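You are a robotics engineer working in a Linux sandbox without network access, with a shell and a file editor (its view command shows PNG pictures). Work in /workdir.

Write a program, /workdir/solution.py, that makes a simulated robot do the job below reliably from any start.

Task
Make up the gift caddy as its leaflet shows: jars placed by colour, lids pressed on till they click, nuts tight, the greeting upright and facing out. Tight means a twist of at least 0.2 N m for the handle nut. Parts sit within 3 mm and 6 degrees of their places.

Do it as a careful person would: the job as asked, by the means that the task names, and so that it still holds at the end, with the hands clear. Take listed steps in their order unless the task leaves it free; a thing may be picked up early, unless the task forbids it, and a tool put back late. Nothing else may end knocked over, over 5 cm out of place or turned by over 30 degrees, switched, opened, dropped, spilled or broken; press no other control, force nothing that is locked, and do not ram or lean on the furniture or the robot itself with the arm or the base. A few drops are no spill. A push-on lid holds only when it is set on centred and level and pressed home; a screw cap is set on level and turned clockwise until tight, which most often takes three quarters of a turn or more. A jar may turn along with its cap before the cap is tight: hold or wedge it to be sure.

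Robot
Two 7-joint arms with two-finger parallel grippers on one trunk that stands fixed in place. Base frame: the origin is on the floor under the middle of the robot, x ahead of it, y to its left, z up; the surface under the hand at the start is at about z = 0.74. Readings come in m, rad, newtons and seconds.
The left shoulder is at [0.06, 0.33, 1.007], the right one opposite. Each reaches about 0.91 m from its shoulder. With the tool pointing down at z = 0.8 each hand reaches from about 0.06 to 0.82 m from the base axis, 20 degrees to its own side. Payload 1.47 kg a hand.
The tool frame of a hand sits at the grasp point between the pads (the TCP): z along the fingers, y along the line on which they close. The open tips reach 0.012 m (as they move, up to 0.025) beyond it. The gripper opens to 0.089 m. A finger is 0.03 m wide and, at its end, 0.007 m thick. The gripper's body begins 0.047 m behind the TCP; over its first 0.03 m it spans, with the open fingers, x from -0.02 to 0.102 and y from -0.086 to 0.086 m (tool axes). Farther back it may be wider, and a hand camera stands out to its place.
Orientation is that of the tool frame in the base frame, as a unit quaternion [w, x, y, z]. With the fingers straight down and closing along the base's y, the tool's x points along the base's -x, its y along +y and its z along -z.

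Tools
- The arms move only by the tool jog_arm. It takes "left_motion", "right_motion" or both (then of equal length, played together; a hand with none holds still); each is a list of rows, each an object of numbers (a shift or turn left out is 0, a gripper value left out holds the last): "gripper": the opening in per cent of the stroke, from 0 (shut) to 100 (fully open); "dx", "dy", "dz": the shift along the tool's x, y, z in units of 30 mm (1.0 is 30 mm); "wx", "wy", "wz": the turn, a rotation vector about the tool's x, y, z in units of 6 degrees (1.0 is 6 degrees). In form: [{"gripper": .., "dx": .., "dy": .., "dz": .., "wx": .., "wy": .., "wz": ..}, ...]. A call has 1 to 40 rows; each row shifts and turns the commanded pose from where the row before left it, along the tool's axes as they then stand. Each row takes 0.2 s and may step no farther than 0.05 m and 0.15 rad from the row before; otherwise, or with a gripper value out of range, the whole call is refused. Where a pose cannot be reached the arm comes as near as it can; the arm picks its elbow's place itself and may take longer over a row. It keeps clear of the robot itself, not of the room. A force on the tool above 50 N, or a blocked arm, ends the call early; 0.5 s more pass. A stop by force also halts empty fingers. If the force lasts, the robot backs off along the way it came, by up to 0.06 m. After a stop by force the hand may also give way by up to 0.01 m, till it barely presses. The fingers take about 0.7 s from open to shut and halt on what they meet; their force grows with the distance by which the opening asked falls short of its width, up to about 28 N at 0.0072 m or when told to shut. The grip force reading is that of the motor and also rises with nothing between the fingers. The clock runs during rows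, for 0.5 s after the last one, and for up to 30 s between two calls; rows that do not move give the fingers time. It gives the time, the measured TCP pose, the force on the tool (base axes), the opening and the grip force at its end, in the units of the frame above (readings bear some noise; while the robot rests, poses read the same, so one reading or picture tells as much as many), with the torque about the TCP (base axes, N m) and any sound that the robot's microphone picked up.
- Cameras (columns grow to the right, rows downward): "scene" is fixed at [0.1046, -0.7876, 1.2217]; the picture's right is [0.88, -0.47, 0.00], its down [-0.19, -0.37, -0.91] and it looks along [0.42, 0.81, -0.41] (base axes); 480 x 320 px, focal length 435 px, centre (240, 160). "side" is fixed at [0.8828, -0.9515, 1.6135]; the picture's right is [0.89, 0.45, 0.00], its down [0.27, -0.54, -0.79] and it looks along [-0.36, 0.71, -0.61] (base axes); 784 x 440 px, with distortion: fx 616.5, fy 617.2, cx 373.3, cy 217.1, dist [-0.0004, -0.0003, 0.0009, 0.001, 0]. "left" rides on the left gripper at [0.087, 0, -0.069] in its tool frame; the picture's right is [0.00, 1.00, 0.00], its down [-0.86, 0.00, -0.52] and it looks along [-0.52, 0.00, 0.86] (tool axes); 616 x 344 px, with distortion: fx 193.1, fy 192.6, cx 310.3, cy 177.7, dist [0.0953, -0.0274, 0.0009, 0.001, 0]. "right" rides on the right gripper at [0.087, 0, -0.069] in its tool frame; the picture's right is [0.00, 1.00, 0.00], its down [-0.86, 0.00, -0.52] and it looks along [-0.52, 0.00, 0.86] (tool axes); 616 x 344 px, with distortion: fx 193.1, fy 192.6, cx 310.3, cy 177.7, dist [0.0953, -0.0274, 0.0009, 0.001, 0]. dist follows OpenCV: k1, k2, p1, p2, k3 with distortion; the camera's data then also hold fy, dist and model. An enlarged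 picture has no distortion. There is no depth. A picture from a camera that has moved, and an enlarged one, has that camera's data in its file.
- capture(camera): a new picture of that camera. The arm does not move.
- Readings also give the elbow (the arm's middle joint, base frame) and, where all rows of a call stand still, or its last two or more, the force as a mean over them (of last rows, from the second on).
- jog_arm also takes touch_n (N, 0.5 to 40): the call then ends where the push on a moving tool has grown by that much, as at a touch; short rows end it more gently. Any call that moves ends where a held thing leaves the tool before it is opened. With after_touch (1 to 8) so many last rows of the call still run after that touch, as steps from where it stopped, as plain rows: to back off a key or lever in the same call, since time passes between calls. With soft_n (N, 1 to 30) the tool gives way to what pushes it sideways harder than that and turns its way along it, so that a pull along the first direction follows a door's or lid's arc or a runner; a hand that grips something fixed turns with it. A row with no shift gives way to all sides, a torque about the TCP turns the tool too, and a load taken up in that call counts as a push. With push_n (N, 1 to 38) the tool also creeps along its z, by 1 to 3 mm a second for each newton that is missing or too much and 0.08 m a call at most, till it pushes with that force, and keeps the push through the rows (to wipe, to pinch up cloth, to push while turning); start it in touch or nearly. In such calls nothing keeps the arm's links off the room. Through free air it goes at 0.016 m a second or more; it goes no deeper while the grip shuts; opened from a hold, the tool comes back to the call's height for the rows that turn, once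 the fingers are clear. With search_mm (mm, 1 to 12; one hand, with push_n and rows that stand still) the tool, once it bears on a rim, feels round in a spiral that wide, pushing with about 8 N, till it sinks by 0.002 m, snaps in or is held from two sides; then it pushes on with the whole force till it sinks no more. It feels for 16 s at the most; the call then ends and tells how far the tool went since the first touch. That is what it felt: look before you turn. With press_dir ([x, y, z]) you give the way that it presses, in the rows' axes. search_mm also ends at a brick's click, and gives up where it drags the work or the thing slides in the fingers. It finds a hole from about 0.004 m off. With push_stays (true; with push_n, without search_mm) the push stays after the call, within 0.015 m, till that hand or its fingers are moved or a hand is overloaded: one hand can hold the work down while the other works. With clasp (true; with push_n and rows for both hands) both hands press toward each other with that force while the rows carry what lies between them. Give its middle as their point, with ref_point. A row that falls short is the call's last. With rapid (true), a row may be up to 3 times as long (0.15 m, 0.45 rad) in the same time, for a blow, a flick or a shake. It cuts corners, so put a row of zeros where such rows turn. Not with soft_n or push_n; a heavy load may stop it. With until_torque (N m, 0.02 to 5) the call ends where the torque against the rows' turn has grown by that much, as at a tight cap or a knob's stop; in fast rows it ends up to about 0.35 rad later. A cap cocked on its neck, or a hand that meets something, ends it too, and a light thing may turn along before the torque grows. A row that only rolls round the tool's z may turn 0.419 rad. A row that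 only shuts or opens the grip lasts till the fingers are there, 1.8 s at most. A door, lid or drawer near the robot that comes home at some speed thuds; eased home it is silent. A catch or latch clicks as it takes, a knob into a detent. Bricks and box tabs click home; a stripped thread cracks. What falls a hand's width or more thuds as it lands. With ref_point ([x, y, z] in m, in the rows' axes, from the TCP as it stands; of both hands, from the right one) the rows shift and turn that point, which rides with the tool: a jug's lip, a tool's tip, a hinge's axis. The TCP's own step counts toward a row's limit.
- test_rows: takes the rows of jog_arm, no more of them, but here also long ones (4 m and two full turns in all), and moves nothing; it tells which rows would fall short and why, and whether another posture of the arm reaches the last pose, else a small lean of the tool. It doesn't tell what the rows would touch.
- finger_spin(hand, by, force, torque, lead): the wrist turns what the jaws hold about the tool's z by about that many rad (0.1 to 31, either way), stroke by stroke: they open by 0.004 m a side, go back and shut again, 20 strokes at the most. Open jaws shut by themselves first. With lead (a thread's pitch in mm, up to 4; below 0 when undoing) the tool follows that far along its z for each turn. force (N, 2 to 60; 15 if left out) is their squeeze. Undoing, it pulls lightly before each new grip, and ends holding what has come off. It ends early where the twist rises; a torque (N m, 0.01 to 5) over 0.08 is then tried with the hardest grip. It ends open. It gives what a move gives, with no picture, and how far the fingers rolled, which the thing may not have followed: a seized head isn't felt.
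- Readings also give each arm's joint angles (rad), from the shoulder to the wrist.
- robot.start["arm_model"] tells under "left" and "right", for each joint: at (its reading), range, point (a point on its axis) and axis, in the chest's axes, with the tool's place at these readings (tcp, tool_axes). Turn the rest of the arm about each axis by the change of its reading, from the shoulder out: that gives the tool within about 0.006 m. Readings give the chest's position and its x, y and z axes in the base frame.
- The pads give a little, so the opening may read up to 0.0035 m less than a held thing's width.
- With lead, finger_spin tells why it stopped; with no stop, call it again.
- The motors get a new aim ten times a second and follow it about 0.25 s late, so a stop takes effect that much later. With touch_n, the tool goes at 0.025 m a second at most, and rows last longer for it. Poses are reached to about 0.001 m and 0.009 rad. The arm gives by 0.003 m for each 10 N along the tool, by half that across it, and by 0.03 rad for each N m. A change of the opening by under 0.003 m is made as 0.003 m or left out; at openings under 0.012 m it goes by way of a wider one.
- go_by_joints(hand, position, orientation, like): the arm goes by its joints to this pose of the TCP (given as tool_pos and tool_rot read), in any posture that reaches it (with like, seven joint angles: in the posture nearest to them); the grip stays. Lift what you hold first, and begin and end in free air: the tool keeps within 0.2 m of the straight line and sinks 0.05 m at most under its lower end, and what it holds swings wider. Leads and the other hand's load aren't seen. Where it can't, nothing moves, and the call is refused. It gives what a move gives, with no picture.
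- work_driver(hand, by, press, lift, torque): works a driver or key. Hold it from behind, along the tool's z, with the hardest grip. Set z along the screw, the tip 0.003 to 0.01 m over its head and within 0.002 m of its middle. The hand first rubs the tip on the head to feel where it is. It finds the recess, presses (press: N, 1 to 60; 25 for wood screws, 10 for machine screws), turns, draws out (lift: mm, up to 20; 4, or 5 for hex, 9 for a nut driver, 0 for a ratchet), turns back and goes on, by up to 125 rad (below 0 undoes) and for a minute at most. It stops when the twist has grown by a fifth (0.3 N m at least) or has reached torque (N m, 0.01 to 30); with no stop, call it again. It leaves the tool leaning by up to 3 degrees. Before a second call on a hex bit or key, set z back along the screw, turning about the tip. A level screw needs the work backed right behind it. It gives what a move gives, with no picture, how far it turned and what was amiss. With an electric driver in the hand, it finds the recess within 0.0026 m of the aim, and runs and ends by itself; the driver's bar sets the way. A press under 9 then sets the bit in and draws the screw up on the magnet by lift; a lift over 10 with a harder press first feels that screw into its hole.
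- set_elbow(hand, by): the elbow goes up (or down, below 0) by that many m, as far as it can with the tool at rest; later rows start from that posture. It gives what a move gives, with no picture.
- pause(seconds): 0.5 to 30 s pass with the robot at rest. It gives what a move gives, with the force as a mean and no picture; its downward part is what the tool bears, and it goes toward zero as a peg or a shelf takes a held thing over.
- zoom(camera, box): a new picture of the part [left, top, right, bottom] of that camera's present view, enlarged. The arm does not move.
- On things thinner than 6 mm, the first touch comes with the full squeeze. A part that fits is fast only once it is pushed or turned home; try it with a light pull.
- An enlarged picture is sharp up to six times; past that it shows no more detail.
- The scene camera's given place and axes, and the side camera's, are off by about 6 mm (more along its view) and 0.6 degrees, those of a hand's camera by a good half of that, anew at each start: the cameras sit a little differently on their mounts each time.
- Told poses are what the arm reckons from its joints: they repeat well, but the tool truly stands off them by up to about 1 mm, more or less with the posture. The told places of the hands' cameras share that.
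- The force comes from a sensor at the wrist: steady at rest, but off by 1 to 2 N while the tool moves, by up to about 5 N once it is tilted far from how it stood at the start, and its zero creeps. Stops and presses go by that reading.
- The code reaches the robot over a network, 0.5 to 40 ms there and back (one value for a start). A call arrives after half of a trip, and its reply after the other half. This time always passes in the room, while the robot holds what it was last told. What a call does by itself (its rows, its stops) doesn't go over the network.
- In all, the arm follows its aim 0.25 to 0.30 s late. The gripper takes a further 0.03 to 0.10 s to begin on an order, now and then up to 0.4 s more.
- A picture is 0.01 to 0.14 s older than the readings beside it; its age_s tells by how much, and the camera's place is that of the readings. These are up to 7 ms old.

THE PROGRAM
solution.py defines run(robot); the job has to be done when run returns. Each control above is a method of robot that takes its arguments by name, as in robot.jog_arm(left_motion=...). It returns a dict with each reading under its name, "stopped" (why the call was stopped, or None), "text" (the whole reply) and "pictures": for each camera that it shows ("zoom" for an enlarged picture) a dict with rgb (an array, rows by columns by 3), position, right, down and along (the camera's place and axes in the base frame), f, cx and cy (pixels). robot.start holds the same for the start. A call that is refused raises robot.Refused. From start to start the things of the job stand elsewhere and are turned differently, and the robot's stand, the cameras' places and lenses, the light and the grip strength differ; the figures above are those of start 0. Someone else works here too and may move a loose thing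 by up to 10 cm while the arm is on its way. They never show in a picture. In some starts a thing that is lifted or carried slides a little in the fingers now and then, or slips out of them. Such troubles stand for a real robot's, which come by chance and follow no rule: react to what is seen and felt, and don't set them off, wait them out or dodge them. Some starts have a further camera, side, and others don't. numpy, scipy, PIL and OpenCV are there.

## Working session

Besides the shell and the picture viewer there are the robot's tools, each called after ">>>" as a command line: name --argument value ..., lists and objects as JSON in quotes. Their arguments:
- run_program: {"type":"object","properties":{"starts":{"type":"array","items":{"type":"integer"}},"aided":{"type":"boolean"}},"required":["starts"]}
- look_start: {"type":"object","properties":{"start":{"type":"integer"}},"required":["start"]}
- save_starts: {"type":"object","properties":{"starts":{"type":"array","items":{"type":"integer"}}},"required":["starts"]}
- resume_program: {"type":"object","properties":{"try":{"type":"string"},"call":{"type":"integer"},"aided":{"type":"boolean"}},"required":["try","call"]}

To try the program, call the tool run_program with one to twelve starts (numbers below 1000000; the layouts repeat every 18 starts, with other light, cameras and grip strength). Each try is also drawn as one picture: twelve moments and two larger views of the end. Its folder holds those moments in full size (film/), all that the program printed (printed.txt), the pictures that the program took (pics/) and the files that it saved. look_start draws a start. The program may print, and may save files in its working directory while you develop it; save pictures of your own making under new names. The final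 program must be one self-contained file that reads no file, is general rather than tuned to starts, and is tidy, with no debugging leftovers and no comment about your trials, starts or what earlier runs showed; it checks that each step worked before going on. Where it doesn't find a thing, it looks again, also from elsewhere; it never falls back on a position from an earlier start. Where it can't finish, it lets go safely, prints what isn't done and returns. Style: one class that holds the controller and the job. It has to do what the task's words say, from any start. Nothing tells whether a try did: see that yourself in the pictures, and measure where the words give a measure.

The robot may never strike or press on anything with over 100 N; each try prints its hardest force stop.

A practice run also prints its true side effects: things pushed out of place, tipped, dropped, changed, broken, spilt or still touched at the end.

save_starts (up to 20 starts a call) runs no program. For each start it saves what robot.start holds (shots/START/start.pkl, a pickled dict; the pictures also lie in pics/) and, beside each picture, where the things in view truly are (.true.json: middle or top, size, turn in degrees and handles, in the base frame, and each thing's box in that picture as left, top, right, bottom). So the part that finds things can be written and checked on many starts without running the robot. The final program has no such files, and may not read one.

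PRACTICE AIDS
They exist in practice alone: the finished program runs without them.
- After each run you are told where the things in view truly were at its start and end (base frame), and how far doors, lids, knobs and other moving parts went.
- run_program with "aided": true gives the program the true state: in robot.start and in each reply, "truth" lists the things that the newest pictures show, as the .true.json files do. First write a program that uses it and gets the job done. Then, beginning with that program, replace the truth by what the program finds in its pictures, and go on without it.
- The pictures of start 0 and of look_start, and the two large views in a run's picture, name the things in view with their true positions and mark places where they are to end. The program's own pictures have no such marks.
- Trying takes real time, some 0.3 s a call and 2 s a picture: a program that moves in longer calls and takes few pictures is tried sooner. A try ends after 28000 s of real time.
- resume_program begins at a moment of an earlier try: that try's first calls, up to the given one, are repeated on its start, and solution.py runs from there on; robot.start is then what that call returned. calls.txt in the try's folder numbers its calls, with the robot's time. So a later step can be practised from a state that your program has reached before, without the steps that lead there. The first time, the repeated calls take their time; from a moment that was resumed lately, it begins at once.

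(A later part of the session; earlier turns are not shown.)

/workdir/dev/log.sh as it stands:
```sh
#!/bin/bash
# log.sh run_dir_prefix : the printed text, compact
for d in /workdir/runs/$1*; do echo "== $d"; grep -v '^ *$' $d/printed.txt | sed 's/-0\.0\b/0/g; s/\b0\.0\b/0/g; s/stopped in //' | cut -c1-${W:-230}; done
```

>>> run_program --starts '[18,19,20,21,22,23,24,25,26,27,28,29]'

```text
start 18: the program ran to its end; ended at 610 s after 304 calls; force stops 0; side effects: none; picture: runs/019_start18/film.png
truly, at the start (base frame, m): gift caddy middle [0.52, 0.02, 0.825], turned -90.0 degrees; long divider middle [0.62, -0.24, 0.77], turned -90.0 degrees; short divider middle [0.555, -0.22, 0.77], turned -90.0 degrees; short divider middle [0.49, -0.22, 0.77], turned -90.0 degrees; plain roll jar middle [0.538, 0.269, 0.782], turned -90.0 degrees; plain roll jar middle [0.733, 0.359, 0.765], turned -95.0 degrees; seaweed roll jar middle [0.623, 0.183, 0.782], turned -90.0 degrees; seaweed roll jar middle [0.538, 0.355, 0.782], turned -90.0 degrees; chilli roll jar middle [0.542, 0.195, 0.782], turned 23.0 degrees; chilli roll jar middle [0.64, 0.278, 0.782], turned -62.0 degrees; carrying bar middle [0.375, 0.02, 0.758], turned -90.0 degrees; greeting plaque middle [0.415, -0.18, 0.774], turned -90.0 degrees; handle nut middle [0.345, -0.208, 0.759], turned 56.0 degrees; handle nut middle [0.338, -0.298, 0.759], turned -81.0 degrees; jar lid middle [0.368, 0.269, 0.759], turned -90.0 degrees; jar lid middle [0.453, 0.355, 0.759], turned -90.0 degrees
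truly, at the end (base frame, m): gift caddy middle [0.521, 0.02, 0.825], turned -90.0 degrees; long divider middle [0.525, 0.021, 0.778], turned -90.0 degrees; short divider middle [0.525, 0.054, 0.778], turned -180.0 degrees; short divider middle [0.525, -0.014, 0.778], turned -180.0 degrees; plain roll jar middle [0.491, 0.088, 0.79], turned -173.0 degrees; plain roll jar middle [0.727, 0.337, 0.766], turned -95.0 degrees; seaweed roll jar middle [0.491, 0.02, 0.79], turned -161.0 degrees; seaweed roll jar middle [0.56, 0.02, 0.79], turned -156.0 degrees; chilli roll jar middle [0.491, -0.048, 0.79], turned 16.0 degrees; chilli roll jar middle [0.559, -0.048, 0.79], turned -179.0 degrees; carrying bar middle [0.375, 0.02, 0.758], turned -90.0 degrees; greeting plaque middle [0.415, -0.18, 0.774], turned -90.0 degrees; handle nut middle [0.345, -0.208, 0.759], turned 56.0 degrees; handle nut middle [0.338, -0.298, 0.759], turned -81.0 degrees; jar lid middle [0.368, 0.269, 0.759], turned -90.0 degrees; jar lid middle [0.453, 0.355, 0.759], turned -90.0 degrees

start 19: the program ran to its end; ended at 229 s after 103 calls; force stops 0; side effects: none; picture: runs/019_start19/film.png
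truly, at the start (base frame, m): gift caddy middle [0.67, 0.17, 0.825], turned -90.0 degrees; long divider middle [0.77, -0.09, 0.77], turned -90.0 degrees; short divider middle [0.705, -0.07, 0.77], turned -90.0 degrees; short divider middle [0.64, -0.07, 0.77], turned -90.0 degrees; plain roll jar middle [0.688, 0.419, 0.782], turned -90.0 degrees; plain roll jar middle [0.769, 0.548, 0.782], turned 31.0 degrees; seaweed roll jar middle [0.773, 0.333, 0.782], turned -90.0 degrees; seaweed roll jar middle [0.688, 0.505, 0.782], turned -90.0 degrees; chilli roll jar middle [0.688, 0.333, 0.782], turned -90.0 degrees; chilli roll jar middle [0.773, 0.419, 0.782], turned -90.0 degrees; carrying bar middle [0.525, 0.17, 0.758], turned -90.0 degrees; greeting plaque middle [0.565, -0.03, 0.774], turned -90.0 degrees; handle nut middle [0.57, -0.134, 0.759], turned 165.0 degrees; handle nut middle [0.517, -0.164, 0.759], turned -29.0 degrees; jar lid middle [0.518, 0.419, 0.759], turned -90.0 degrees; jar lid middle [0.59, 0.525, 0.759], turned 158.0 degrees
truly, at the end (base frame, m): gift caddy middle [0.67, 0.17, 0.825], turned -90.0 degrees; long divider middle [0.77, -0.09, 0.77], turned -90.0 degrees; short divider middle [0.705, -0.07, 0.77], turned -90.0 degrees; short divider middle [0.64, -0.07, 0.77], turned -90.0 degrees; plain roll jar middle [0.688, 0.419, 0.782], turned -90.0 degrees; plain roll jar middle [0.769, 0.548, 0.782], turned 31.0 degrees; seaweed roll jar middle [0.773, 0.333, 0.782], turned -90.0 degrees; seaweed roll jar middle [0.688, 0.505, 0.782], turned -90.0 degrees; chilli roll jar middle [0.688, 0.333, 0.782], turned -90.0 degrees; chilli roll jar middle [0.773, 0.419, 0.782], turned -90.0 degrees; carrying bar middle [0.525, 0.17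, 0.758], turned -90.0 degrees; greeting plaque middle [0.565, -0.03, 0.774], turned -90.0 degrees; handle nut middle [0.57, -0.134, 0.759], turned 165.0 degrees; handle nut middle [0.517, -0.164, 0.759], turned -29.0 degrees; jar lid middle [0.518, 0.419, 0.759], turned -90.0 degrees; jar lid middle [0.59, 0.525, 0.759], turned 158.0 degrees

start 20: the program ran to its end; ended at 546 s after 215 calls; force stops 0; side effects: none; picture: runs/019_start20/film.png
truly, at the start (base frame, m): gift caddy middle [0.52, 0.12, 0.825], turned -90.0 degrees; long divider middle [0.62, -0.14, 0.77], turned -90.0 degrees; short divider middle [0.555, -0.12, 0.77], turned -90.0 degrees; short divider middle [0.49, -0.12, 0.77], turned -90.0 degrees; plain roll jar middle [0.541, 0.352, 0.782], turned -78.0 degrees; plain roll jar middle [0.605, 0.565, 0.765], turned 174.0 degrees; seaweed roll jar middle [0.623, 0.283, 0.782], turned -90.0 degrees; seaweed roll jar middle [0.538, 0.435, 0.782], turned 22.0 degrees; chilli roll jar middle [0.538, 0.283, 0.782], turned -90.0 degrees; chilli roll jar middle [0.623, 0.369, 0.782], turned -90.0 degrees; carrying bar middle [0.34, 0.103, 0.758], turned 80.0 degrees; greeting plaque middle [0.415, -0.08, 0.774], turned -90.0 degrees; handle nut middle [0.359, -0.094, 0.759], turned 5.0 degrees; handle nut middle [0.314, -0.177, 0.75], turned 28.0 degrees; jar lid middle [0.368, 0.369, 0.759], turned -90.0 degrees; jar lid middle [0.454, 0.497, 0.759], turned -126.0 degrees
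truly, at the end (base frame, m): gift caddy middle [0.52, 0.12, 0.825], turned -90.0 degrees; long divider middle [0.62, -0.14, 0.77], turned -90.0 degrees; short divider middle [0.542, -0.097, 0.762], turned -72.0 degrees; short divider middle [0.524, 0.154, 0.778], turned 0.0 degrees; plain roll jar middle [0.541, 0.352, 0.782], turned -78.0 degrees; plain roll jar middle [0.605, 0.565, 0.765], turned 174.0 degrees; seaweed roll jar middle [0.623, 0.283, 0.782], turned -90.0 degrees; seaweed roll jar middle [0.538, 0.435, 0.782], turned 22.0 degrees; chilli roll jar middle [0.538, 0.283, 0.782], turned -90.0 degrees; chilli roll jar middle [0.623, 0.369, 0.782], turned -90.0 degrees; carrying bar middle [0.34, 0.103, 0.758], turned 80.0 degrees; greeting plaque middle [0.415, -0.08, 0.774], turned -90.0 degrees; handle nut middle [0.359, -0.094, 0.759], turned 5.0 degrees; handle nut middle [0.314, -0.177, 0.75], turned 28.0 degrees; jar lid middle [0.368, 0.369, 0.759], turned -90.0 degrees; jar lid middle [0.454, 0.497, 0.759], turned -126.0 degrees

start 21: the program ran to its end; ended at 325 s after 189 calls; force stops 0; side effects: caddy cross1 is still touched; picture: runs/019_start21/film.png
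truly, at the start (base frame, m): gift caddy middle [0.57, 0.12, 0.825], turned -90.0 degrees; long divider middle [0.67, -0.14, 0.77], turned -90.0 degrees; short divider middle [0.605, -0.12, 0.77], turned -90.0 degrees; short divider middle [0.54, -0.12, 0.77], turned -90.0 degrees; plain roll jar middle [0.588, 0.369, 0.782], turned -90.0 degrees; plain roll jar middle [0.684, 0.489, 0.782], turned 13.0 degrees; seaweed roll jar middle [0.673, 0.283, 0.782], turned -90.0 degrees; seaweed roll jar middle [0.588, 0.455, 0.782], turned -90.0 degrees; chilli roll jar middle [0.588, 0.283, 0.782], turned -90.0 degrees; chilli roll jar middle [0.712, 0.405, 0.782], turned 26.0 degrees; carrying bar middle [0.425, 0.12, 0.758], turned -90.0 degrees; greeting plaque middle [0.465, -0.08, 0.774], turned -90.0 degrees; handle nut middle [0.387, -0.118, 0.759], turned 131.0 degrees; handle nut middle [0.392, -0.184, 0.759], turned -124.0 degrees; jar lid middle [0.372, 0.362, 0.758], turned -15.0 degrees; jar lid middle [0.503, 0.455, 0.759], turned -90.0 degrees
truly, at the end (base frame, m): gift caddy middle [0.569, 0.12, 0.825], turned -90.0 degrees; long divider middle [0.67, -0.14, 0.77], turned -90.0 degrees; short divider middle [0.573, 0.154, 0.778], turned 0.0 degrees; short divider middle [0.539, -0.126, 0.784], turned -89.0 degrees; plain roll jar middle [0.588, 0.369, 0.782], turned -90.0 degrees; plain roll jar middle [0.684, 0.489, 0.782], turned 13.0 degrees; seaweed roll jar middle [0.673, 0.283, 0.782], turned -90.0 degrees; seaweed roll jar middle [0.588, 0.455, 0.782], turned -90.0 degrees; chilli roll jar middle [0.588, 0.283, 0.782], turned -90.0 degrees; chilli roll jar middle [0.712, 0.405, 0.782], turned 26.0 degrees; carrying bar middle [0.425,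 0.12, 0.758], turned -90.0 degrees; greeting plaque middle [0.465, -0.08, 0.774], turned -90.0 degrees; handle nut middle [0.387, -0.118, 0.759], turned 131.0 degrees; handle nut middle [0.392, -0.184, 0.759], turned -124.0 degrees; jar lid middle [0.372, 0.362, 0.758], turned -15.0 degrees; jar lid middle [0.503, 0.455, 0.759], turned -90.0 degrees

start 22: the program ran to its end; ended at 622 s after 313 calls; force stops 0; side effects: none; picture: runs/019_start22/film.png
truly, at the start (base frame, m): gift caddy middle [0.52, 0.02, 0.825], turned -90.0 degrees; long divider middle [0.62, -0.24, 0.77], turned -90.0 degrees; short divider middle [0.555, -0.22, 0.77], turned -90.0 degrees; short divider middle [0.49, -0.22, 0.77], turned -90.0 degrees; plain roll jar middle [0.538, 0.269, 0.782], turned -90.0 degrees; plain roll jar middle [0.623, 0.355, 0.782], turned -90.0 degrees; seaweed roll jar middle [0.623, 0.183, 0.782], turned -90.0 degrees; seaweed roll jar middle [0.553, 0.345, 0.782], turned -173.0 degrees; chilli roll jar middle [0.538, 0.183, 0.782], turned -90.0 degrees; chilli roll jar middle [0.623, 0.269, 0.782], turned -90.0 degrees; carrying bar middle [0.313, -0.034, 0.752], turned -90.0 degrees; greeting plaque middle [0.415, -0.18, 0.774], turned -90.0 degrees; handle nut middle [0.368, -0.255, 0.759], turned 111.0 degrees; handle nut middle [0.345, -0.32, 0.759], turned 125.0 degrees; jar lid middle [0.368, 0.269, 0.759], turned -90.0 degrees; jar lid middle [0.453, 0.355, 0.759], turned -90.0 degrees
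truly, at the end (base frame, m): gift caddy middle [0.513, 0.019, 0.825], turned -89.0 degrees; long divider middle [0.517, 0.02, 0.778], turned -89.0 degrees; short divider middle [0.517, -0.014, 0.778], turned -179.0 degrees; short divider middle [0.517, 0.053, 0.778], turned -179.0 degrees; plain roll jar middle [0.483, 0.087, 0.79], turned 166.0 degrees; plain roll jar middle [0.623, 0.355, 0.782], turned -90.0 degrees; seaweed roll jar middle [0.483, 0.019, 0.79], turned -165.0 degrees; seaweed roll jar middle [0.553, 0.345, 0.782], turned -173.0 degrees; chilli roll jar middle [0.484, -0.049, 0.79], turned 167.0 degrees; chilli roll jar middle [0.689, 0.16, 0.777], turned -177.0 degrees; carrying bar middle [0.313, -0.034, 0.752], turned -90.0 degrees; greeting plaque middle [0.415, -0.18, 0.774], turned -90.0 degrees; handle nut middle [0.368, -0.255, 0.759], turned 111.0 degrees; handle nut middle [0.345, -0.32, 0.759], turned 125.0 degrees; jar lid middle [0.368, 0.269, 0.759], turned -90.0 degrees; jar lid middle [0.453, 0.355, 0.759], turned -90.0 degrees

start 23: the program ran to its end; ended at 1000 s after 494 calls; force stops 0; side effects: none; picture: runs/019_start23/film.png
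truly, at the start (base frame, m): gift caddy middle [0.45, -0.003, 0.825], turned -89.0 degrees; long divider middle [0.57, -0.24, 0.77], turned -90.0 degrees; short divider middle [0.505, -0.22, 0.77], turned -90.0 degrees; short divider middle [0.44, -0.22, 0.77], turned -90.0 degrees; plain roll jar middle [0.488, 0.269, 0.782], turned -90.0 degrees; plain roll jar middle [0.573, 0.355, 0.782], turned -90.0 degrees; seaweed roll jar middle [0.573, 0.183, 0.782], turned -90.0 degrees; seaweed roll jar middle [0.495, 0.38, 0.782], turned -154.0 degrees; chilli roll jar middle [0.488, 0.183, 0.782], turned -90.0 degrees; chilli roll jar middle [0.599, 0.278, 0.782], turned -98.0 degrees; carrying bar middle [0.309, 0.014, 0.758], turned -83.0 degrees; greeting plaque middle [0.365, -0.18, 0.774], turned -90.0 degrees; handle nut middle [0.318, -0.267, 0.759], turned 176.0 degrees; handle nut middle [0.33, -0.355, 0.759], turned 43.0 degrees; jar lid middle [0.291, 0.298, 0.759], turned -107.0 degrees; jar lid middle [0.398, 0.392, 0.759], turned -136.0 degrees
truly, at the end (base frame, m): gift caddy middle [0.45, -0.003, 0.825], turned -89.0 degrees; long divider middle [0.455, -0.003, 0.778], turned -89.0 degrees; short divider middle [0.455, -0.037, 0.778], turned -179.0 degrees; short divider middle [0.454, 0.031, 0.778], turned 1.0 degrees; plain roll jar middle [0.42, 0.063, 0.79], turned -178.0 degrees; plain roll jar middle [0.488, 0.065, 0.79], turned -110.0 degrees; seaweed roll jar middle [0.421, -0.005, 0.79], turned -161.0 degrees; seaweed roll jar middle [0.491, -0.003, 0.79], turned 141.0 degrees; chilli roll jar middle [0.422, -0.072, 0.79], turned -162.0 degrees; chilli roll jar middle [0.491, -0.071, 0.79], turned -68.0 degrees; carrying bar middle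 [0.309, 0.014, 0.758], turned -83.0 degrees; greeting plaque middle [0.365, -0.18, 0.774], turned -90.0 degrees; handle nut middle [0.318, -0.267, 0.759], turned 176.0 degrees; handle nut middle [0.33, -0.355, 0.759], turned 43.0 degrees; jar lid middle [0.291, 0.298, 0.759], turned -107.0 degrees; jar lid middle [0.491, -0.003, 0.817], turned 165.0 degrees

start 24: the program ran to its end; ended at 485 s after 243 calls; force stops 0; side effects: none; picture: runs/019_start24/film.png
truly, at the start (base frame, m): gift caddy middle [0.57, 0.07, 0.825], turned -90.0 degrees; long divider middle [0.67, -0.19, 0.77], turned -90.0 degrees; short divider middle [0.605, -0.17, 0.77], turned -90.0 degrees; short divider middle [0.54, -0.17, 0.77], turned -90.0 degrees; plain roll jar middle [0.588, 0.319, 0.782], turned -90.0 degrees; plain roll jar middle [0.718, 0.514, 0.765], turned -177.0 degrees; seaweed roll jar middle [0.673, 0.233, 0.782], turned -90.0 degrees; seaweed roll jar middle [0.588, 0.405, 0.782], turned -90.0 degrees; chilli roll jar middle [0.588, 0.233, 0.782], turned -90.0 degrees; chilli roll jar middle [0.674, 0.354, 0.782], turned -166.0 degrees; carrying bar middle [0.425, 0.07, 0.758], turned -90.0 degrees; greeting plaque middle [0.465, -0.13, 0.774], turned -90.0 degrees; handle nut middle [0.391, -0.18, 0.759], turned -118.0 degrees; handle nut middle [0.377, -0.235, 0.759], turned 178.0 degrees; jar lid middle [0.401, 0.319, 0.759], turned -54.0 degrees; jar lid middle [0.503, 0.405, 0.759], turned -90.0 degrees
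truly, at the end (base frame, m): gift caddy middle [0.571, 0.07, 0.825], turned -90.0 degrees; long divider middle [0.575, 0.07, 0.778], turned -90.0 degrees; short divider middle [0.575, 0.036, 0.778], turned 180.0 degrees; short divider middle [0.575, 0.104, 0.778], turned -180.0 degrees; plain roll jar middle [0.541, 0.137, 0.79], turned -49.0 degrees; plain roll jar middle [0.718, 0.514, 0.765], turned -177.0 degrees; seaweed roll jar middle [0.54, 0.069, 0.79], turned -175.0 degrees; seaweed roll jar middle [0.61, 0.069, 0.79], turned -137.0 degrees; chilli roll jar middle [0.542, 0.001, 0.79], turned -69.0 degrees; chilli roll jar middle [0.609, 0.002, 0.79], turned -145.0 degrees; carrying bar middle [0.425, 0.07, 0.758], turned -90.0 degrees; greeting plaque middle [0.465, -0.13, 0.774], turned -90.0 degrees; handle nut middle [0.391, -0.18, 0.759], turned -118.0 degrees; handle nut middle [0.377, -0.235, 0.759], turned 178.0 degrees; jar lid middle [0.401, 0.319, 0.759], turned -54.0 degrees; jar lid middle [0.503, 0.405, 0.759], turned -90.0 degrees

start 25: the program ran to its end; ended at 873 s after 388 calls; force stops 0; side effects: none; picture: runs/019_start25/film.png
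truly, at the start (base frame, m): gift caddy middle [0.57, 0.02, 0.825], turned -90.0 degrees; long divider middle [0.67, -0.24, 0.77], turned -90.0 degrees; short divider middle [0.605, -0.22, 0.77], turned -90.0 degrees; short divider middle [0.54, -0.22, 0.77], turned -90.0 degrees; plain roll jar middle [0.588, 0.269, 0.782], turned -90.0 degrees; plain roll jar middle [0.695, 0.464, 0.765], turned -177.0 degrees; seaweed roll jar middle [0.673, 0.183, 0.782], turned -90.0 degrees; seaweed roll jar middle [0.604, 0.36, 0.782], turned 24.0 degrees; chilli roll jar middle [0.58, 0.193, 0.782], turned -141.0 degrees; chilli roll jar middle [0.673, 0.269, 0.782], turned -90.0 degrees; carrying bar middle [0.385, 0.0, 0.758], turned -84.0 degrees; greeting plaque middle [0.465, -0.18, 0.774], turned -90.0 degrees; handle nut middle [0.483, -0.271, 0.759], turned -93.0 degrees; handle nut middle [0.379, -0.314, 0.759], turned 175.0 degrees; jar lid middle [0.418, 0.269, 0.759], turned -90.0 degrees; jar lid middle [0.503, 0.355, 0.759], turned -90.0 degrees
truly, at the end (base frame, m): gift caddy middle [0.571, 0.02, 0.825], turned -90.0 degrees; long divider middle [0.575, 0.02, 0.778], turned -90.0 degrees; short divider middle [0.575, 0.054, 0.778], turned 180.0 degrees; short divider middle [0.575, -0.014, 0.778], turned 180.0 degrees; plain roll jar middle [0.541, 0.088, 0.79], turned 173.0 degrees; plain roll jar middle [0.685, 0.574, 0.77], turned 129.0 degrees; seaweed roll jar middle [0.54, 0.019, 0.79], turned -168.0 degrees; seaweed roll jar middle [0.61, 0.019, 0.79], turned -37.0 degrees; chilli roll jar middle [0.541, -0.048, 0.79], turned -151.0 degrees; chilli roll jar middle [0.61, -0.048, 0.79], turned -61.0 degrees; carrying bar middle [0.385, 0.0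, 0.758], turned -84.0 degrees; greeting plaque middle [0.465, -0.18, 0.774], turned -90.0 degrees; handle nut middle [0.483, -0.271, 0.759], turned -93.0 degrees; handle nut middle [0.379, -0.314, 0.759], turned 175.0 degrees; jar lid middle [0.418, 0.269, 0.759], turned -90.0 degrees; jar lid middle [0.503, 0.355, 0.759], turned -90.0 degrees

start 26: the program ran to its end; ended at 560 s after 227 calls; force stops 0; side effects: none; picture: runs/019_start26/film.png
truly, at the start (base frame, m): gift caddy middle [0.57, 0.02, 0.825], turned -90.0 degrees; long divider middle [0.67, -0.24, 0.77], turned -90.0 degrees; short divider middle [0.605, -0.22, 0.77], turned -90.0 degrees; short divider middle [0.54, -0.22, 0.77], turned -90.0 degrees; plain roll jar middle [0.588, 0.269, 0.782], turned -90.0 degrees; plain roll jar middle [0.675, 0.397, 0.782], turned 113.0 degrees; seaweed roll jar middle [0.673, 0.183, 0.782], turned -90.0 degrees; seaweed roll jar middle [0.588, 0.355, 0.782], turned -90.0 degrees; chilli roll jar middle [0.588, 0.183, 0.782], turned -90.0 degrees; chilli roll jar middle [0.673, 0.269, 0.782], turned -90.0 degrees; carrying bar middle [0.425, 0.02, 0.758], turned -90.0 degrees; greeting plaque middle [0.465, -0.18, 0.774], turned -90.0 degrees; handle nut middle [0.418, -0.261, 0.759], turned 95.0 degrees; handle nut middle [0.388, -0.371, 0.75], turned -16.0 degrees; jar lid middle [0.405, 0.252, 0.759], turned 5.0 degrees; jar lid middle [0.522, 0.406, 0.757], turned 93.0 degrees
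truly, at the end (base frame, m): gift caddy middle [0.57, 0.02, 0.825], turned -90.0 degrees; long divider middle [0.67, -0.24, 0.77], turned -90.0 degrees; short divider middle [0.575, 0.054, 0.778], turned 180.0 degrees; short divider middle [0.592, 0.009, 0.778], turned -169.0 degrees; plain roll jar middle [0.588, 0.269, 0.782], turned -90.0 degrees; plain roll jar middle [0.675, 0.397, 0.782], turned 113.0 degrees; seaweed roll jar middle [0.673, 0.183, 0.782], turned -90.0 degrees; seaweed roll jar middle [0.588, 0.355, 0.782], turned -90.0 degrees; chilli roll jar middle [0.588, 0.183, 0.782], turned -90.0 degrees; chilli roll jar middle [0.673, 0.269, 0.782], turned -90.0 degrees; carrying bar middle [0.425, 0.02, 0.758], turned -90.0 degrees; greeting plaque middle [0.465, -0.18, 0.774], turned -90.0 degrees; handle nut middle [0.418, -0.261, 0.759], turned 95.0 degrees; handle nut middle [0.388, -0.371, 0.75], turned -16.0 degrees; jar lid middle [0.405, 0.252, 0.759], turned 5.0 degrees; jar lid middle [0.522, 0.406, 0.757], turned 93.0 degrees

start 27: the program ran to its end; ended at 651 s after 308 calls; force stops 0; side effects: none; picture: runs/019_start27/film.png
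truly, at the start (base frame, m): gift caddy middle [0.52, 0.07, 0.825], turned -90.0 degrees; long divider middle [0.62, -0.19, 0.77], turned -90.0 degrees; short divider middle [0.555, -0.17, 0.77], turned -90.0 degrees; short divider middle [0.49, -0.17, 0.77], turned -90.0 degrees; plain roll jar middle [0.538, 0.319, 0.782], turned -90.0 degrees; plain roll jar middle [0.728, 0.431, 0.765], turned 87.0 degrees; seaweed roll jar middle [0.623, 0.233, 0.782], turned -90.0 degrees; seaweed roll jar middle [0.562, 0.407, 0.782], turned 170.0 degrees; chilli roll jar middle [0.538, 0.233, 0.782], turned -90.0 degrees; chilli roll jar middle [0.723, 0.353, 0.765], turned 90.0 degrees; carrying bar middle [0.375, 0.07, 0.758], turned -90.0 degrees; greeting plaque middle [0.415, -0.13, 0.774], turned -90.0 degrees; handle nut middle [0.341, -0.217, 0.759], turned 133.0 degrees; handle nut middle [0.408, -0.32, 0.75], turned 19.0 degrees; jar lid middle [0.357, 0.378, 0.759], turned 101.0 degrees; jar lid middle [0.479, 0.44, 0.759], turned 35.0 degrees
truly, at the end (base frame, m): gift caddy middle [0.521, 0.07, 0.825], turned -90.0 degrees; long divider middle [0.526, 0.07, 0.778], turned -90.0 degrees; short divider middle [0.525, 0.104, 0.778], turned 180.0 degrees; short divider middle [0.525, 0.036, 0.778], turned 180.0 degrees; plain roll jar middle [0.491, 0.139, 0.79], turned 168.0 degrees; plain roll jar middle [0.728, 0.431, 0.765], turned 87.0 degrees; seaweed roll jar middle [0.491, 0.07, 0.79], turned -174.0 degrees; seaweed roll jar middle [0.56, 0.07, 0.79], turned 104.0 degrees; chilli roll jar middle [0.491, 0.002, 0.79], turned -77.0 degrees; chilli roll jar middle [0.571, 0.239, 0.778], turned 94.0 degrees; carrying bar middle [0.375, 0.07, 0.758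], turned -90.0 degrees; greeting plaque middle [0.415, -0.13, 0.774], turned -90.0 degrees; handle nut middle [0.341, -0.217, 0.759], turned 133.0 degrees; handle nut middle [0.408, -0.32, 0.75], turned 20.0 degrees; jar lid middle [0.357, 0.378, 0.759], turned 101.0 degrees; jar lid middle [0.479, 0.44, 0.759], turned 35.0 degrees

start 28: the program ran to its end; ended at 1254 s after 543 calls; force stops 0; side effects: none; picture: runs/019_start28/film.png
truly, at the start (base frame, m): gift caddy middle [0.57, 0.02, 0.825], turned -90.0 degrees; long divider middle [0.67, -0.24, 0.77], turned -90.0 degrees; short divider middle [0.605, -0.22, 0.77], turned -90.0 degrees; short divider middle [0.54, -0.22, 0.77], turned -90.0 degrees; plain roll jar middle [0.588, 0.269, 0.782], turned -90.0 degrees; plain roll jar middle [0.673, 0.355, 0.782], turned -90.0 degrees; seaweed roll jar middle [0.673, 0.183, 0.782], turned -90.0 degrees; seaweed roll jar middle [0.6, 0.357, 0.782], turned 109.0 degrees; chilli roll jar middle [0.588, 0.183, 0.782], turned -90.0 degrees; chilli roll jar middle [0.662, 0.26, 0.782], turned 119.0 degrees; carrying bar middle [0.43, 0.004, 0.758], turned 108.0 degrees; greeting plaque middle [0.465, -0.18, 0.774], turned -90.0 degrees; handle nut middle [0.403, -0.212, 0.759], turned -36.0 degrees; handle nut middle [0.487, -0.264, 0.759], turned -143.0 degrees; jar lid middle [0.401, 0.257, 0.759], turned -179.0 degrees; jar lid middle [0.514, 0.406, 0.757], turned -172.0 degrees
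truly, at the end (base frame, m): gift caddy middle [0.568, 0.02, 0.825], turned -90.0 degrees; long divider middle [0.573, 0.021, 0.778], turned -90.0 degrees; short divider middle [0.572, 0.055, 0.778], turned -180.0 degrees; short divider middle [0.572, -0.014, 0.778], turned -180.0 degrees; plain roll jar middle [0.536, 0.088, 0.79], turned -167.0 degrees; plain roll jar middle [0.606, 0.088, 0.79], turned -137.0 degrees; seaweed roll jar middle [0.539, 0.02, 0.79], turned -96.0 degrees; seaweed roll jar middle [0.608, 0.02, 0.79], turned 72.0 degrees; chilli roll jar middle [0.538, -0.047, 0.79], turned -59.0 degrees; chilli roll jar middle [0.608, -0.048, 0.79], turned 141.0 degrees; carrying bar middle [0.572, 0.02, 0.883], turned 90.0 degrees; greeting plaque middle [0.497, 0.021, 0.782], turned -90.0 degrees; handle nut middle [0.572, 0.128, 0.896], turned 24.0 degrees; handle nut middle [0.573, -0.087, 0.896], turned -65.0 degrees; jar lid middle [0.608, 0.02, 0.817], turned 141.0 degrees; jar lid middle [0.608, -0.048, 0.817], turned 149.0 degrees

start 29: the program ran to its end; ended at 722 s after 334 calls; force stops 0; side effects: none; picture: runs/019_start29/film.png
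truly, at the start (base frame, m): gift caddy middle [0.57, 0.02, 0.825], turned -90.0 degrees; long divider middle [0.67, -0.24, 0.77], turned -90.0 degrees; short divider middle [0.605, -0.22, 0.77], turned -90.0 degrees; short divider middle [0.54, -0.22, 0.77], turned -90.0 degrees; plain roll jar middle [0.598, 0.249, 0.782], turned -2.0 degrees; plain roll jar middle [0.708, 0.463, 0.766], turned 2.0 degrees; seaweed roll jar middle [0.673, 0.183, 0.782], turned -90.0 degrees; seaweed roll jar middle [0.588, 0.355, 0.782], turned -90.0 degrees; chilli roll jar middle [0.588, 0.183, 0.782], turned -90.0 degrees; chilli roll jar middle [0.673, 0.269, 0.782], turned -90.0 degrees; carrying bar middle [0.425, 0.02, 0.758], turned -90.0 degrees; greeting plaque middle [0.465, -0.18, 0.774], turned -90.0 degrees; handle nut middle [0.432, -0.229, 0.759], turned -23.0 degrees; handle nut middle [0.446, -0.355, 0.759], turned -9.0 degrees; jar lid middle [0.418, 0.269, 0.759], turned -90.0 degrees; jar lid middle [0.503, 0.355, 0.759], turned -90.0 degrees
truly, at the end (base frame, m): gift caddy middle [0.57, 0.02, 0.825], turned -90.0 degrees; long divider middle [0.575, 0.02, 0.778], turned -90.0 degrees; short divider middle [0.575, 0.054, 0.778], turned 180.0 degrees; short divider middle [0.575, -0.014, 0.778], turned 180.0 degrees; plain roll jar middle [0.541, 0.088, 0.79], turned 91.0 degrees; plain roll jar middle [0.708, 0.463, 0.766], turned 2.0 degrees; seaweed roll jar middle [0.541, 0.021, 0.79], turned -165.0 degrees; seaweed roll jar middle [0.61, 0.021, 0.79], turned -138.0 degrees; chilli roll jar middle [0.541, -0.047, 0.79], turned -82.0 degrees; chilli roll jar middle [0.609, -0.047, 0.79], turned -68.0 degrees; carrying bar middle [0.425, 0.02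, 0.758], turned -90.0 degrees; greeting plaque middle [0.465, -0.18, 0.774], turned -90.0 degrees; handle nut middle [0.432, -0.229, 0.759], turned -23.0 degrees; handle nut middle [0.446, -0.355, 0.759], turned -9.0 degrees; jar lid middle [0.418, 0.269, 0.759], turned -90.0 degrees; jar lid middle [0.503, 0.355, 0.759], turned -90.0 degrees
```

```bash
cd /workdir; for d in runs/019_*; do echo "== $d"; grep -v '^ *$' $d/printed.txt | grep -B1 -E 'Setback|Error|Looking|SOUND.*thud' | sed 's/-0\.0\b/0/g; s/\b0\.0\b/0/g; s/stopped in //' | grep -v '^--' | cut -c1-200 | head -14; done
```

```text
== runs/019_start18
GRIP right short divider 1 4.1 25.5 [0.2 -0.3 0.2 0.3 0 0]
SOUND 53 thud
Setback: row 8 (right hand): the held thing left the tool; the commanded pose is now the measured one
GRIP left yellow jar 4 50.8 27.5 [0.2 0.2 0.5 0 0 -0.2]
Setback: row 1 (left hand): the held thing left the tool; the commanded pose is now the measured one
[93] CONFIRM yellow jar 4 0.39 [0.8 1.3 0 0 0 0]
Setback: the yellow jar is not where it was
  File "solution.py", line 1361, in fetch
    raise RuntimeError(f"the {thing.kind} is not where it was")
RuntimeError: the yellow jar is not where it was
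== runs/019_start19
[8] [9] CAL right 0.885317750182615 0.13795734246160316 0
Looking again: the caddy did not show clearly
[17] [18] CAL right 0.8837792642140468 0.2141957296593708 0
Looking again: the caddy did not show clearly
[26] [27] CAL right 0.8924731182795699 0.24589090144186151 0
Looking again: the caddy did not show clearly
[35] [36] CAL right 0.8564356435643564 0.2629678452761522 0
Looking again: the caddy did not show clearly
  File "solution.py", line 1134, in survey
    raise RuntimeError("the board and the caddy were not found")
RuntimeError: the board and the caddy were not found
== runs/019_start20
GRIP left short divider 1 4.1 26.0 [0 0.2 -0.3 0 0 -0.2]
SOUND 53 thud
Setback: row 5 (left hand): the held thing left the tool; the commanded pose is now the measured one
DONE short divider 0 [0.9 -0.3 2.4 0 0 0.1]
CK 144 Setback: a part is missing
[51] [52] [53] [54] [55] [56] [57] [58] [59] [60] [61] [62] [63] [64] [65] [66] [67] [68] [69] [70] [71] [72] [73] [74] [75] CK 215 Setback: a part is missing
  File "solution.py", line 1331, in choose
    raise RuntimeError("no part is in reach" if pairs else "a part is missing")
RuntimeError: a part is missing
== runs/019_start21
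[37] [38] HELD 0.84 [0.1 0 0.1 0.1 -0.3 0] TRACK 0.69 [0.1 0.1 0 0 0 0] ARRIVE [-1.7 0.2 0.1 -0.2 -0.3 0.2] LOWER row 12  [-1.6 0 21.4 -0.2 -0.2 0.2] [-0.1, 0, 0.5]
Setback: the short divider does not go in
[50] [51] HELD 0.69 [-0.1 -0.1 -0.1 0.1 0.2 0] TRACK 0.59 [-0.4 -0.1 0 0 0 0] ARRIVE [0.2 -0.2 0 0.1 0.1 -0.1] LOWER row 9 ( [0.6 -0.2 8.8 0.3 0.2 0.1] [-0.2, 0.1, 0]
Setback: the short divider does not go in
[63] [64] HELD 0.73 [0.2 0.1 -0.2 -0.1 0.3 0] TRACK 0.47 [-0.8 0.5 0 0 0 0] ARRIVE [-0.5 0.8 -0.1 0.1 0.2 -0.2] LOWER row 3 ( [-0.2 1.0 16.7 0.1 0.2 -0.2] [-0.4, 0.5, 0.5]
Setback: the short divider does not go in
  File "solution.py", line 1400, in deliver
    raise RuntimeError(f"the {thing.kind} does not go in")
RuntimeError: the short divider does not go in
== runs/019_start22
[30] [31] HELD 0.7 [0.6 0 -0.2 0.1 0.1 -0.1] TRACK 0.4 [0.4 -0.3 0.1 -0.1 0 0.5] [32] ARRIVE [-0.1 -0.7 -0.3 -0.1 0.1 0] LOWER row 11  [-0.1 0 27.2 -0.1 0.2 0] [0.2, 0.3, 0]
Setback: the short divider does not go in
[44] [45] HELD 0.51 [-0.8 -0.4 -0.1 0 0.4 -0.1] TRACK 0.75 [0 -0.1 0 0 0 0] ARRIVE [-0.3 0.1 0 0 0.1 -0.2] LOWER row 4 ( [1.1 0.5 17.0 0 0.1 -0.2] [0, 0.1, 0.5]
Setback: the short divider does not go in
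GRIP left orange jar 8 51.9 27.8 [0 0 0.5 -0.1 0 0]
SOUND 313 thud
Setback: row 10 (left hand): the held thing left the tool; the commanded pose is now the measured one
  File "solution.py", line 925, in move
    raise RuntimeError(stopped)
RuntimeError: row 10 (left hand): the held thing left the tool; the commanded pose is now the measured one
== runs/019_start23
CK 387 PLAN 745.7 lid 12 left 10 True
Setback: row 34 (left hand): the arm was blocked (forearm on something outside); the commanded pose is now the measured one
CK 441 PLAN 870.9 lid 12 left 10 True
Setback: row 34 (left hand): the arm was blocked (forearm on something outside); the commanded pose is now the measured one
CK 492 PLAN 990.2 lid 12 left 10 True
Setback: row 34 (left hand): the arm was blocked (forearm on something outside); the commanded pose is now the measured one
  File "solution.py", line 925, in move
    raise RuntimeError(stopped)
RuntimeError: row 34 (left hand): the arm was blocked (forearm on something outside); the commanded pose is now the measured one
== runs/019_start24
CK 237 PLAN 475.7 yellow jar 4 left 45 False
Setback: row 11 (left hand): the arm was blocked (forearm on something outside); the commanded pose is now the measured one
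Setback: the left hand fell short
Setback: row 3 (left hand): the arm was blocked (forearm on something outside); the commanded pose is now the measured one
  File "solution.py", line 925, in move
    raise RuntimeError(stopped)
RuntimeError: row 3 (left hand): the arm was blocked (forearm on something outside); the commanded pose is now the measured one
== runs/019_start25
GRIP left yellow jar 4 50.9 27.9 [0.2 0 0.1 0 -0.1 -0.1]
SOUND 242 thud
Setback: row 5 (left hand): the held thing left the tool; the commanded pose is now the measured one
[78] [79] [80] [81] [82] [83] [84] [85] [86] [87] [88] [89] [90] [91] [92] [93] [94] [95] [96] [97] [98] [99] [100] [101] [102] CK 315 Setback: a part is missing
[103] [104] [105] [106] [107] [108] [109] [110] [111] [112] [113] [114] [115] [116] [117] [118] [119] [120] [121] [122] [123] [124] [125] [126] [127] CK 388 Setback: a part is missing
  File "solution.py", line 1331, in choose
    raise RuntimeError("no part is in reach" if pairs else "a part is missing")
RuntimeError: a part is missing
== runs/019_start26
GRIP right short divider 1 4.1 25.8 [0 0 -0.3 0 0 -0.1]
SOUND 81 thud
Setback: row 16 (right hand): the held thing left the tool; the commanded pose is now the measured one
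[26] [27] [28] [29] [30] [31] [32] [33] [34] [35] [36] [37] [38] [39] [40] [41] [42] [43] [44] [45] [46] [47] [48] [49] [50] CK 156 Setback: a part is missing
[51] [52] [53] [54] [55] [56] [57] [58] [59] [60] [61] [62] [63] [64] [65] [66] [67] [68] [69] [70] [71] [72] [73] [74] [75] CK 227 Setback: a part is missing
  File "solution.py", line 1331, in choose
    raise RuntimeError("no part is in reach" if pairs else "a part is missing")
RuntimeError: a part is missing
== runs/019_start27
GRIP left orange jar 8 50.7 27.7 [0 0.2 0.2 0.1 0.1 0]
SOUND 243 thud
Setback: row 4 (left hand): the held thing left the tool; the commanded pose is now the measured one
[90] CONFIRM orange jar 8 0.32 [2.0 0.5 0 0 0 0]
Setback: the orange jar is not where it was
[96] CONFIRM orange jar 8 0.33 [0.7 -3.6 0 0 0 0]
Setback: the orange jar is not where it was
  File "solution.py", line 1361, in fetch
    raise RuntimeError(f"the {thing.kind} is not where it was")
RuntimeError: the orange jar is not where it was
== runs/019_start28
== runs/019_start29
[53] CONFIRM yellow jar 4 0.12 [-0.1 -1.2 0 0 0 0]
Setback: the yellow jar is not where it was
CK 280 PLAN 579.9 yellow jar 4 left 45 False
Setback: row 11 (left hand): the arm was blocked (forearm on something outside); the commanded pose is now the measured one
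CK 332 PLAN 715.6 yellow jar 4 left 45 False
Setback: row 11 (left hand): the arm was blocked (forearm on something outside); the commanded pose is now the measured one
  File "solution.py", line 925, in move
    raise RuntimeError(stopped)
RuntimeError: row 11 (left hand): the arm was blocked (forearm on something outside); the commanded pose is now the measured one
```

View /workdir/runs/019_start28/film.png

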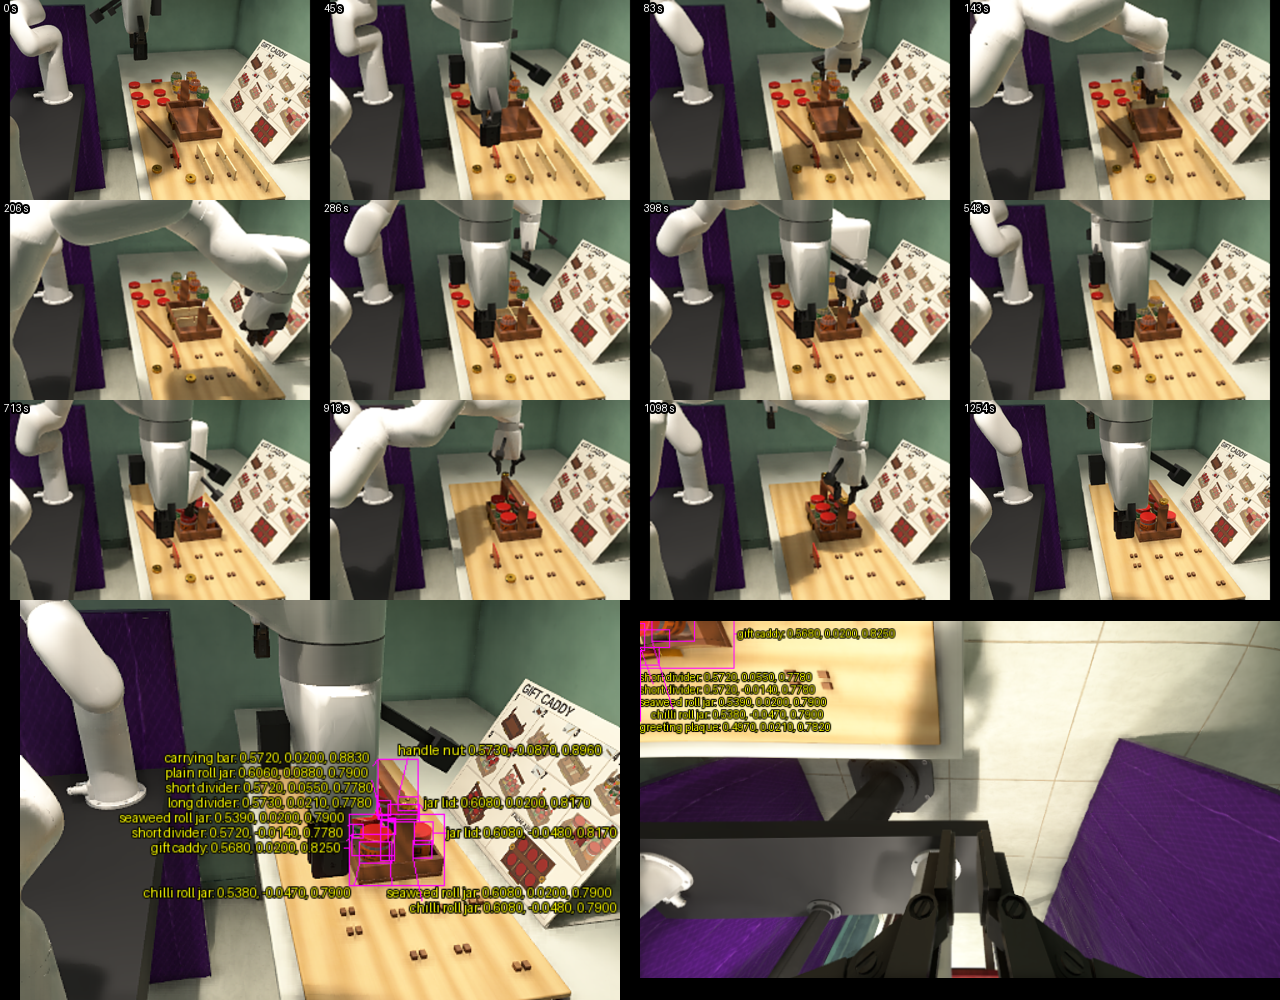

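```bash
cd /workdir && W=260 dev/log.sh 019_start28 | tail -48
```

```text
[121] [122] HELD 0.66 [-0.1 0.1 1.3 0 0.8 0] TRACK 0.84 [0.4 -0.1 0.1 0 0 0] ARRIVE [1.4 -0.6 -0.4 -0.2 0.2 -0.1] LOWER row 12  [1.6 -0.4 7.2 -0.2 0.2 -0.1] [-0.2, 0, -0.2]
PRESS None [-1.9 0.6 -4.0 0 0 0] [0.5 -0.4 2.0 -0.2 -0.5 -0.1] [-0.2  1.4  5.7] None
PRESS None [-3.1 1.6 -8.0 0 0 0] [0.1 -0.1 1.9 -0.3 -0.7 -0.2] [1.  0.  9.8] None
PRESS None [-3.8 2.2 -12.0 0 0 0] [0.2 -0.1 1.7 -0.5 -1.0 -0.2] [ 0.3  0.  14.5] None
PRESS None [-4.7 2.9 -16.0 0 0 0] [0.3 -0.2 1.6 -0.7 -1.1 -0.1] [ 0.   0.6 18.7] None
SOUND 420 snap
PRESS None [-5.7 3.7 -20.0 0 0 0] [0.5 0.4 0.5 -0.8 -1.3 -0.2] [-0.3  0.6 22.3] snap
[123] TRACK 0.88 [-0.4 -0.2 -0.1 0 0 0] [124] CONFIRM lid 13 0.74 [-0.9 0.4 0 0 0 0]
DONE lid 13 [1.1 0.2 0.1 0 0 0]
CK 425 PLAN 784.9 bar 15 left 0 True
[125] CONFIRM bar 15 0.96 [0.5 -1.9 0 0 0 -0.1]
[126] CONFIRM bar 15 0.84 [1.0 -0.2 0 0 0 0.6]
GRIP left bar 15 23.9 28.0 [-0.3 0.4 -0.4 -0.2 0 0]
[127] TRACK 0.8 [0.1 0 0.3 0 0 -0.1] [128] [129] HELD 0.98 [-1.3 0.1 1.8 0 -0.6 0.1] TRACK 0.82 [0.3 -0.9 0 0 0 0] ARRIVE [-0.1 0.3 0.2 0.2 0 0] LOWER row 20  [-0.4 0.2 -0.8 0.2 0 0] [-0.3, 0.3, 0.3]
[130] TRACK 0.84 [0 -0.4 0.3 0 0 0.1] [131] CONFIRM bar 15 0.94 [0.4 -0.6 0 0 0 0]
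DONE bar 15 [0 0.2 -0.3 0 0 0]
CK 447 PLAN 821.1 nut 16 right 0 True
[132] CONFIRM nut 16 0.58 [0.2 -0.9 0 0 0 0]
[133] CONFIRM nut 16 0.69 [0 0.4 0 0 0 0]
GRIP right nut 16 27.5 27.5 [-0.7 0.9 0.4 0.5 0.1 -0.1]
[134] TRACK 0.9 [-0.7 0.7 -0.3 0 0 -0.3] [135] [136] HELD 0.57 [-0.3 -0.1 0.1 0 0.1 0] TRACK 0.78 [-0.2 0.1 0.4 0 0 -0.1] ARRIVE [-0.4 0 0.2 0.2 -0.1 -0.2] LOWER row 12  [-0.3 -0.2 6.4 0.2 0 -0.2] [-0.1, 0.6, 0.5]
SPIN [0 0.4 4.0 0.9 -0.3 149.4] None 19.373 0.0412
SPIN [-1.8 0.5 1.9 0.1 -0.4 148.7] None 15.708 0.0409
SPIN [-1.4 0.2 2.3 0 1.0 -142.7] the twist at the wrist rose to the torque asked for 2.339 0.0409
[137] TRACK 0.84 [-0.9 0.9 0 0 0 0.5] [138] CONFIRM nut 16 0.66 [0 -0.4 0 0 0 0]
DONE nut 16 [0.1 -0.1 0 0 0 -0.5]
CK 474 PLAN 1005.3 nut 17 right 0 True
[139] CONFIRM nut 17 0.67 [0.6 0 0 0 0 0]
[140] CONFIRM nut 17 0.66 [-1.0 0.2 0 0 0 0]
GRIP right nut 17 27.2 27.9 [0.2 -0.2 -0.6 0 -0.2 0.2]
[141] TRACK 0.78 [1.2 0.7 -0.2 0 0 0.1] [142] [143] HELD 0.56 [-0.2 -0.3 -0.2 0 0.2 0] TRACK 0.77 [-0.2 0 0 0 0 -0.1] ARRIVE [-0.1 0 -0.3 -0.1 0 -0.2] LOWER row 11  [0 -0.1 5.8 -0.1 0 -0.2] [-0.3, 0.4, 0.3]
SPIN [-0.6 -0.8 2.8 0.6 0.1 129.7] None 19.722 0.0409
SPIN [-1.2 -0.9 -0.4 0.1 1.2 -142.5] the twist at the wrist rose to the torque asked for 17.994 0.0409
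[144] TRACK 0.85 [-0.8 -0.3 -0.4 0 0 -0.2] [145] CONFIRM nut 17 0.68 [-0.2 -0.4 0 0 0 0]
DONE nut 17 [-0.1 0.2 0.4 0 0 0.2]
CK 498 PLAN 1178.3 plaque 18 right -12 True
[146] CONFIRM plaque 18 0.88 [-0.1 0.4 0 0 0 -0.1]
[147] CONFIRM plaque 18 0.78 [0.1 -0.1 0 0 0 0.3]
GRIP right plaque 18 4.0 26.3 [0.1 -0.2 0.3 0.2 0 -0.1]
[148] TRACK 0.78 [-0.5 -0.5 0 0 0 -0.1] [149] [150] HELD 0.81 [0.3 0.2 0 0 0 0] TRACK 0.69 [-0.7 -0.3 0.3 0 0 0] ARRIVE [0.2 -0.2 -0.2 0.2 0.1 0] LOWER row 11  [0.4 -0.3 20.4 0.1 0 0] [-0.1, 0.4, 0.5]
[151] [152] HELD 0.75 [0.1 0.3 0 0 0 0.1] TRACK 0.66 [-0.1 0.1 0.1 0 0 -0.1] ARRIVE [-0.1 -0.4 -0.2 -0.2 0.1 0] LOWER row 12  [0.5 -0.2 19.9 -0.3 -0.1 0] [0.3, 0.3, 0.3]
[153] [154] HELD 0.81 [0.2 0.1 0 -0.1 0 0.1] TRACK 0.64 [0.1 -0.1 0 0 0 0] ARRIVE [0.6 0.1 0.4 -0.1 -0.1 0] LOWER row 13  [0.4 -0.3 19.8 -0.1 -0.1 0] [-0.5, 0.2, 0.4]
[155] [156] HELD 0.8 [1.3 -0.5 0.1 0 0 -0.1] TRACK 0.69 [0.1 0.1 -0.2 0 0 0.2] ARRIVE [-0.2 -0.4 0.2 -0.1 -0.1 -0.1] LOWER row 12  [0.4 0.3 24.5 -0.1 -0.1 -0.1] [-0.5, 0.3, 0.2]
[157] [158] HELD 0.31 [0.1 -0.3 0 0 0.1 0] TRACK 0.67 [0.5 0 0 0 0 0] ARRIVE [-0.1 -0.1 -0.2 0.1 -0.2 0] LOWER row 21  [0.7 1.0 -1.7 -0.3 -0.3 0] [-0.5, 0.1, 1.0]
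[159] TRACK 0.73 [0.4 0 -0.1 0 0 0] [160] CONFIRM plaque 18 0.97 [-1.2 -0.7 -0.9 0 0 -0.2]
DONE plaque 18 [-0.5 0.9 -0.7 0 0 -0.2]
END 1253.5 1528 {'jog_arm': (345, 925), 'go_by_joints': (33, 23), 'zoom': (160, 80), 'finger_spin': (5, 457)}
........................................
```

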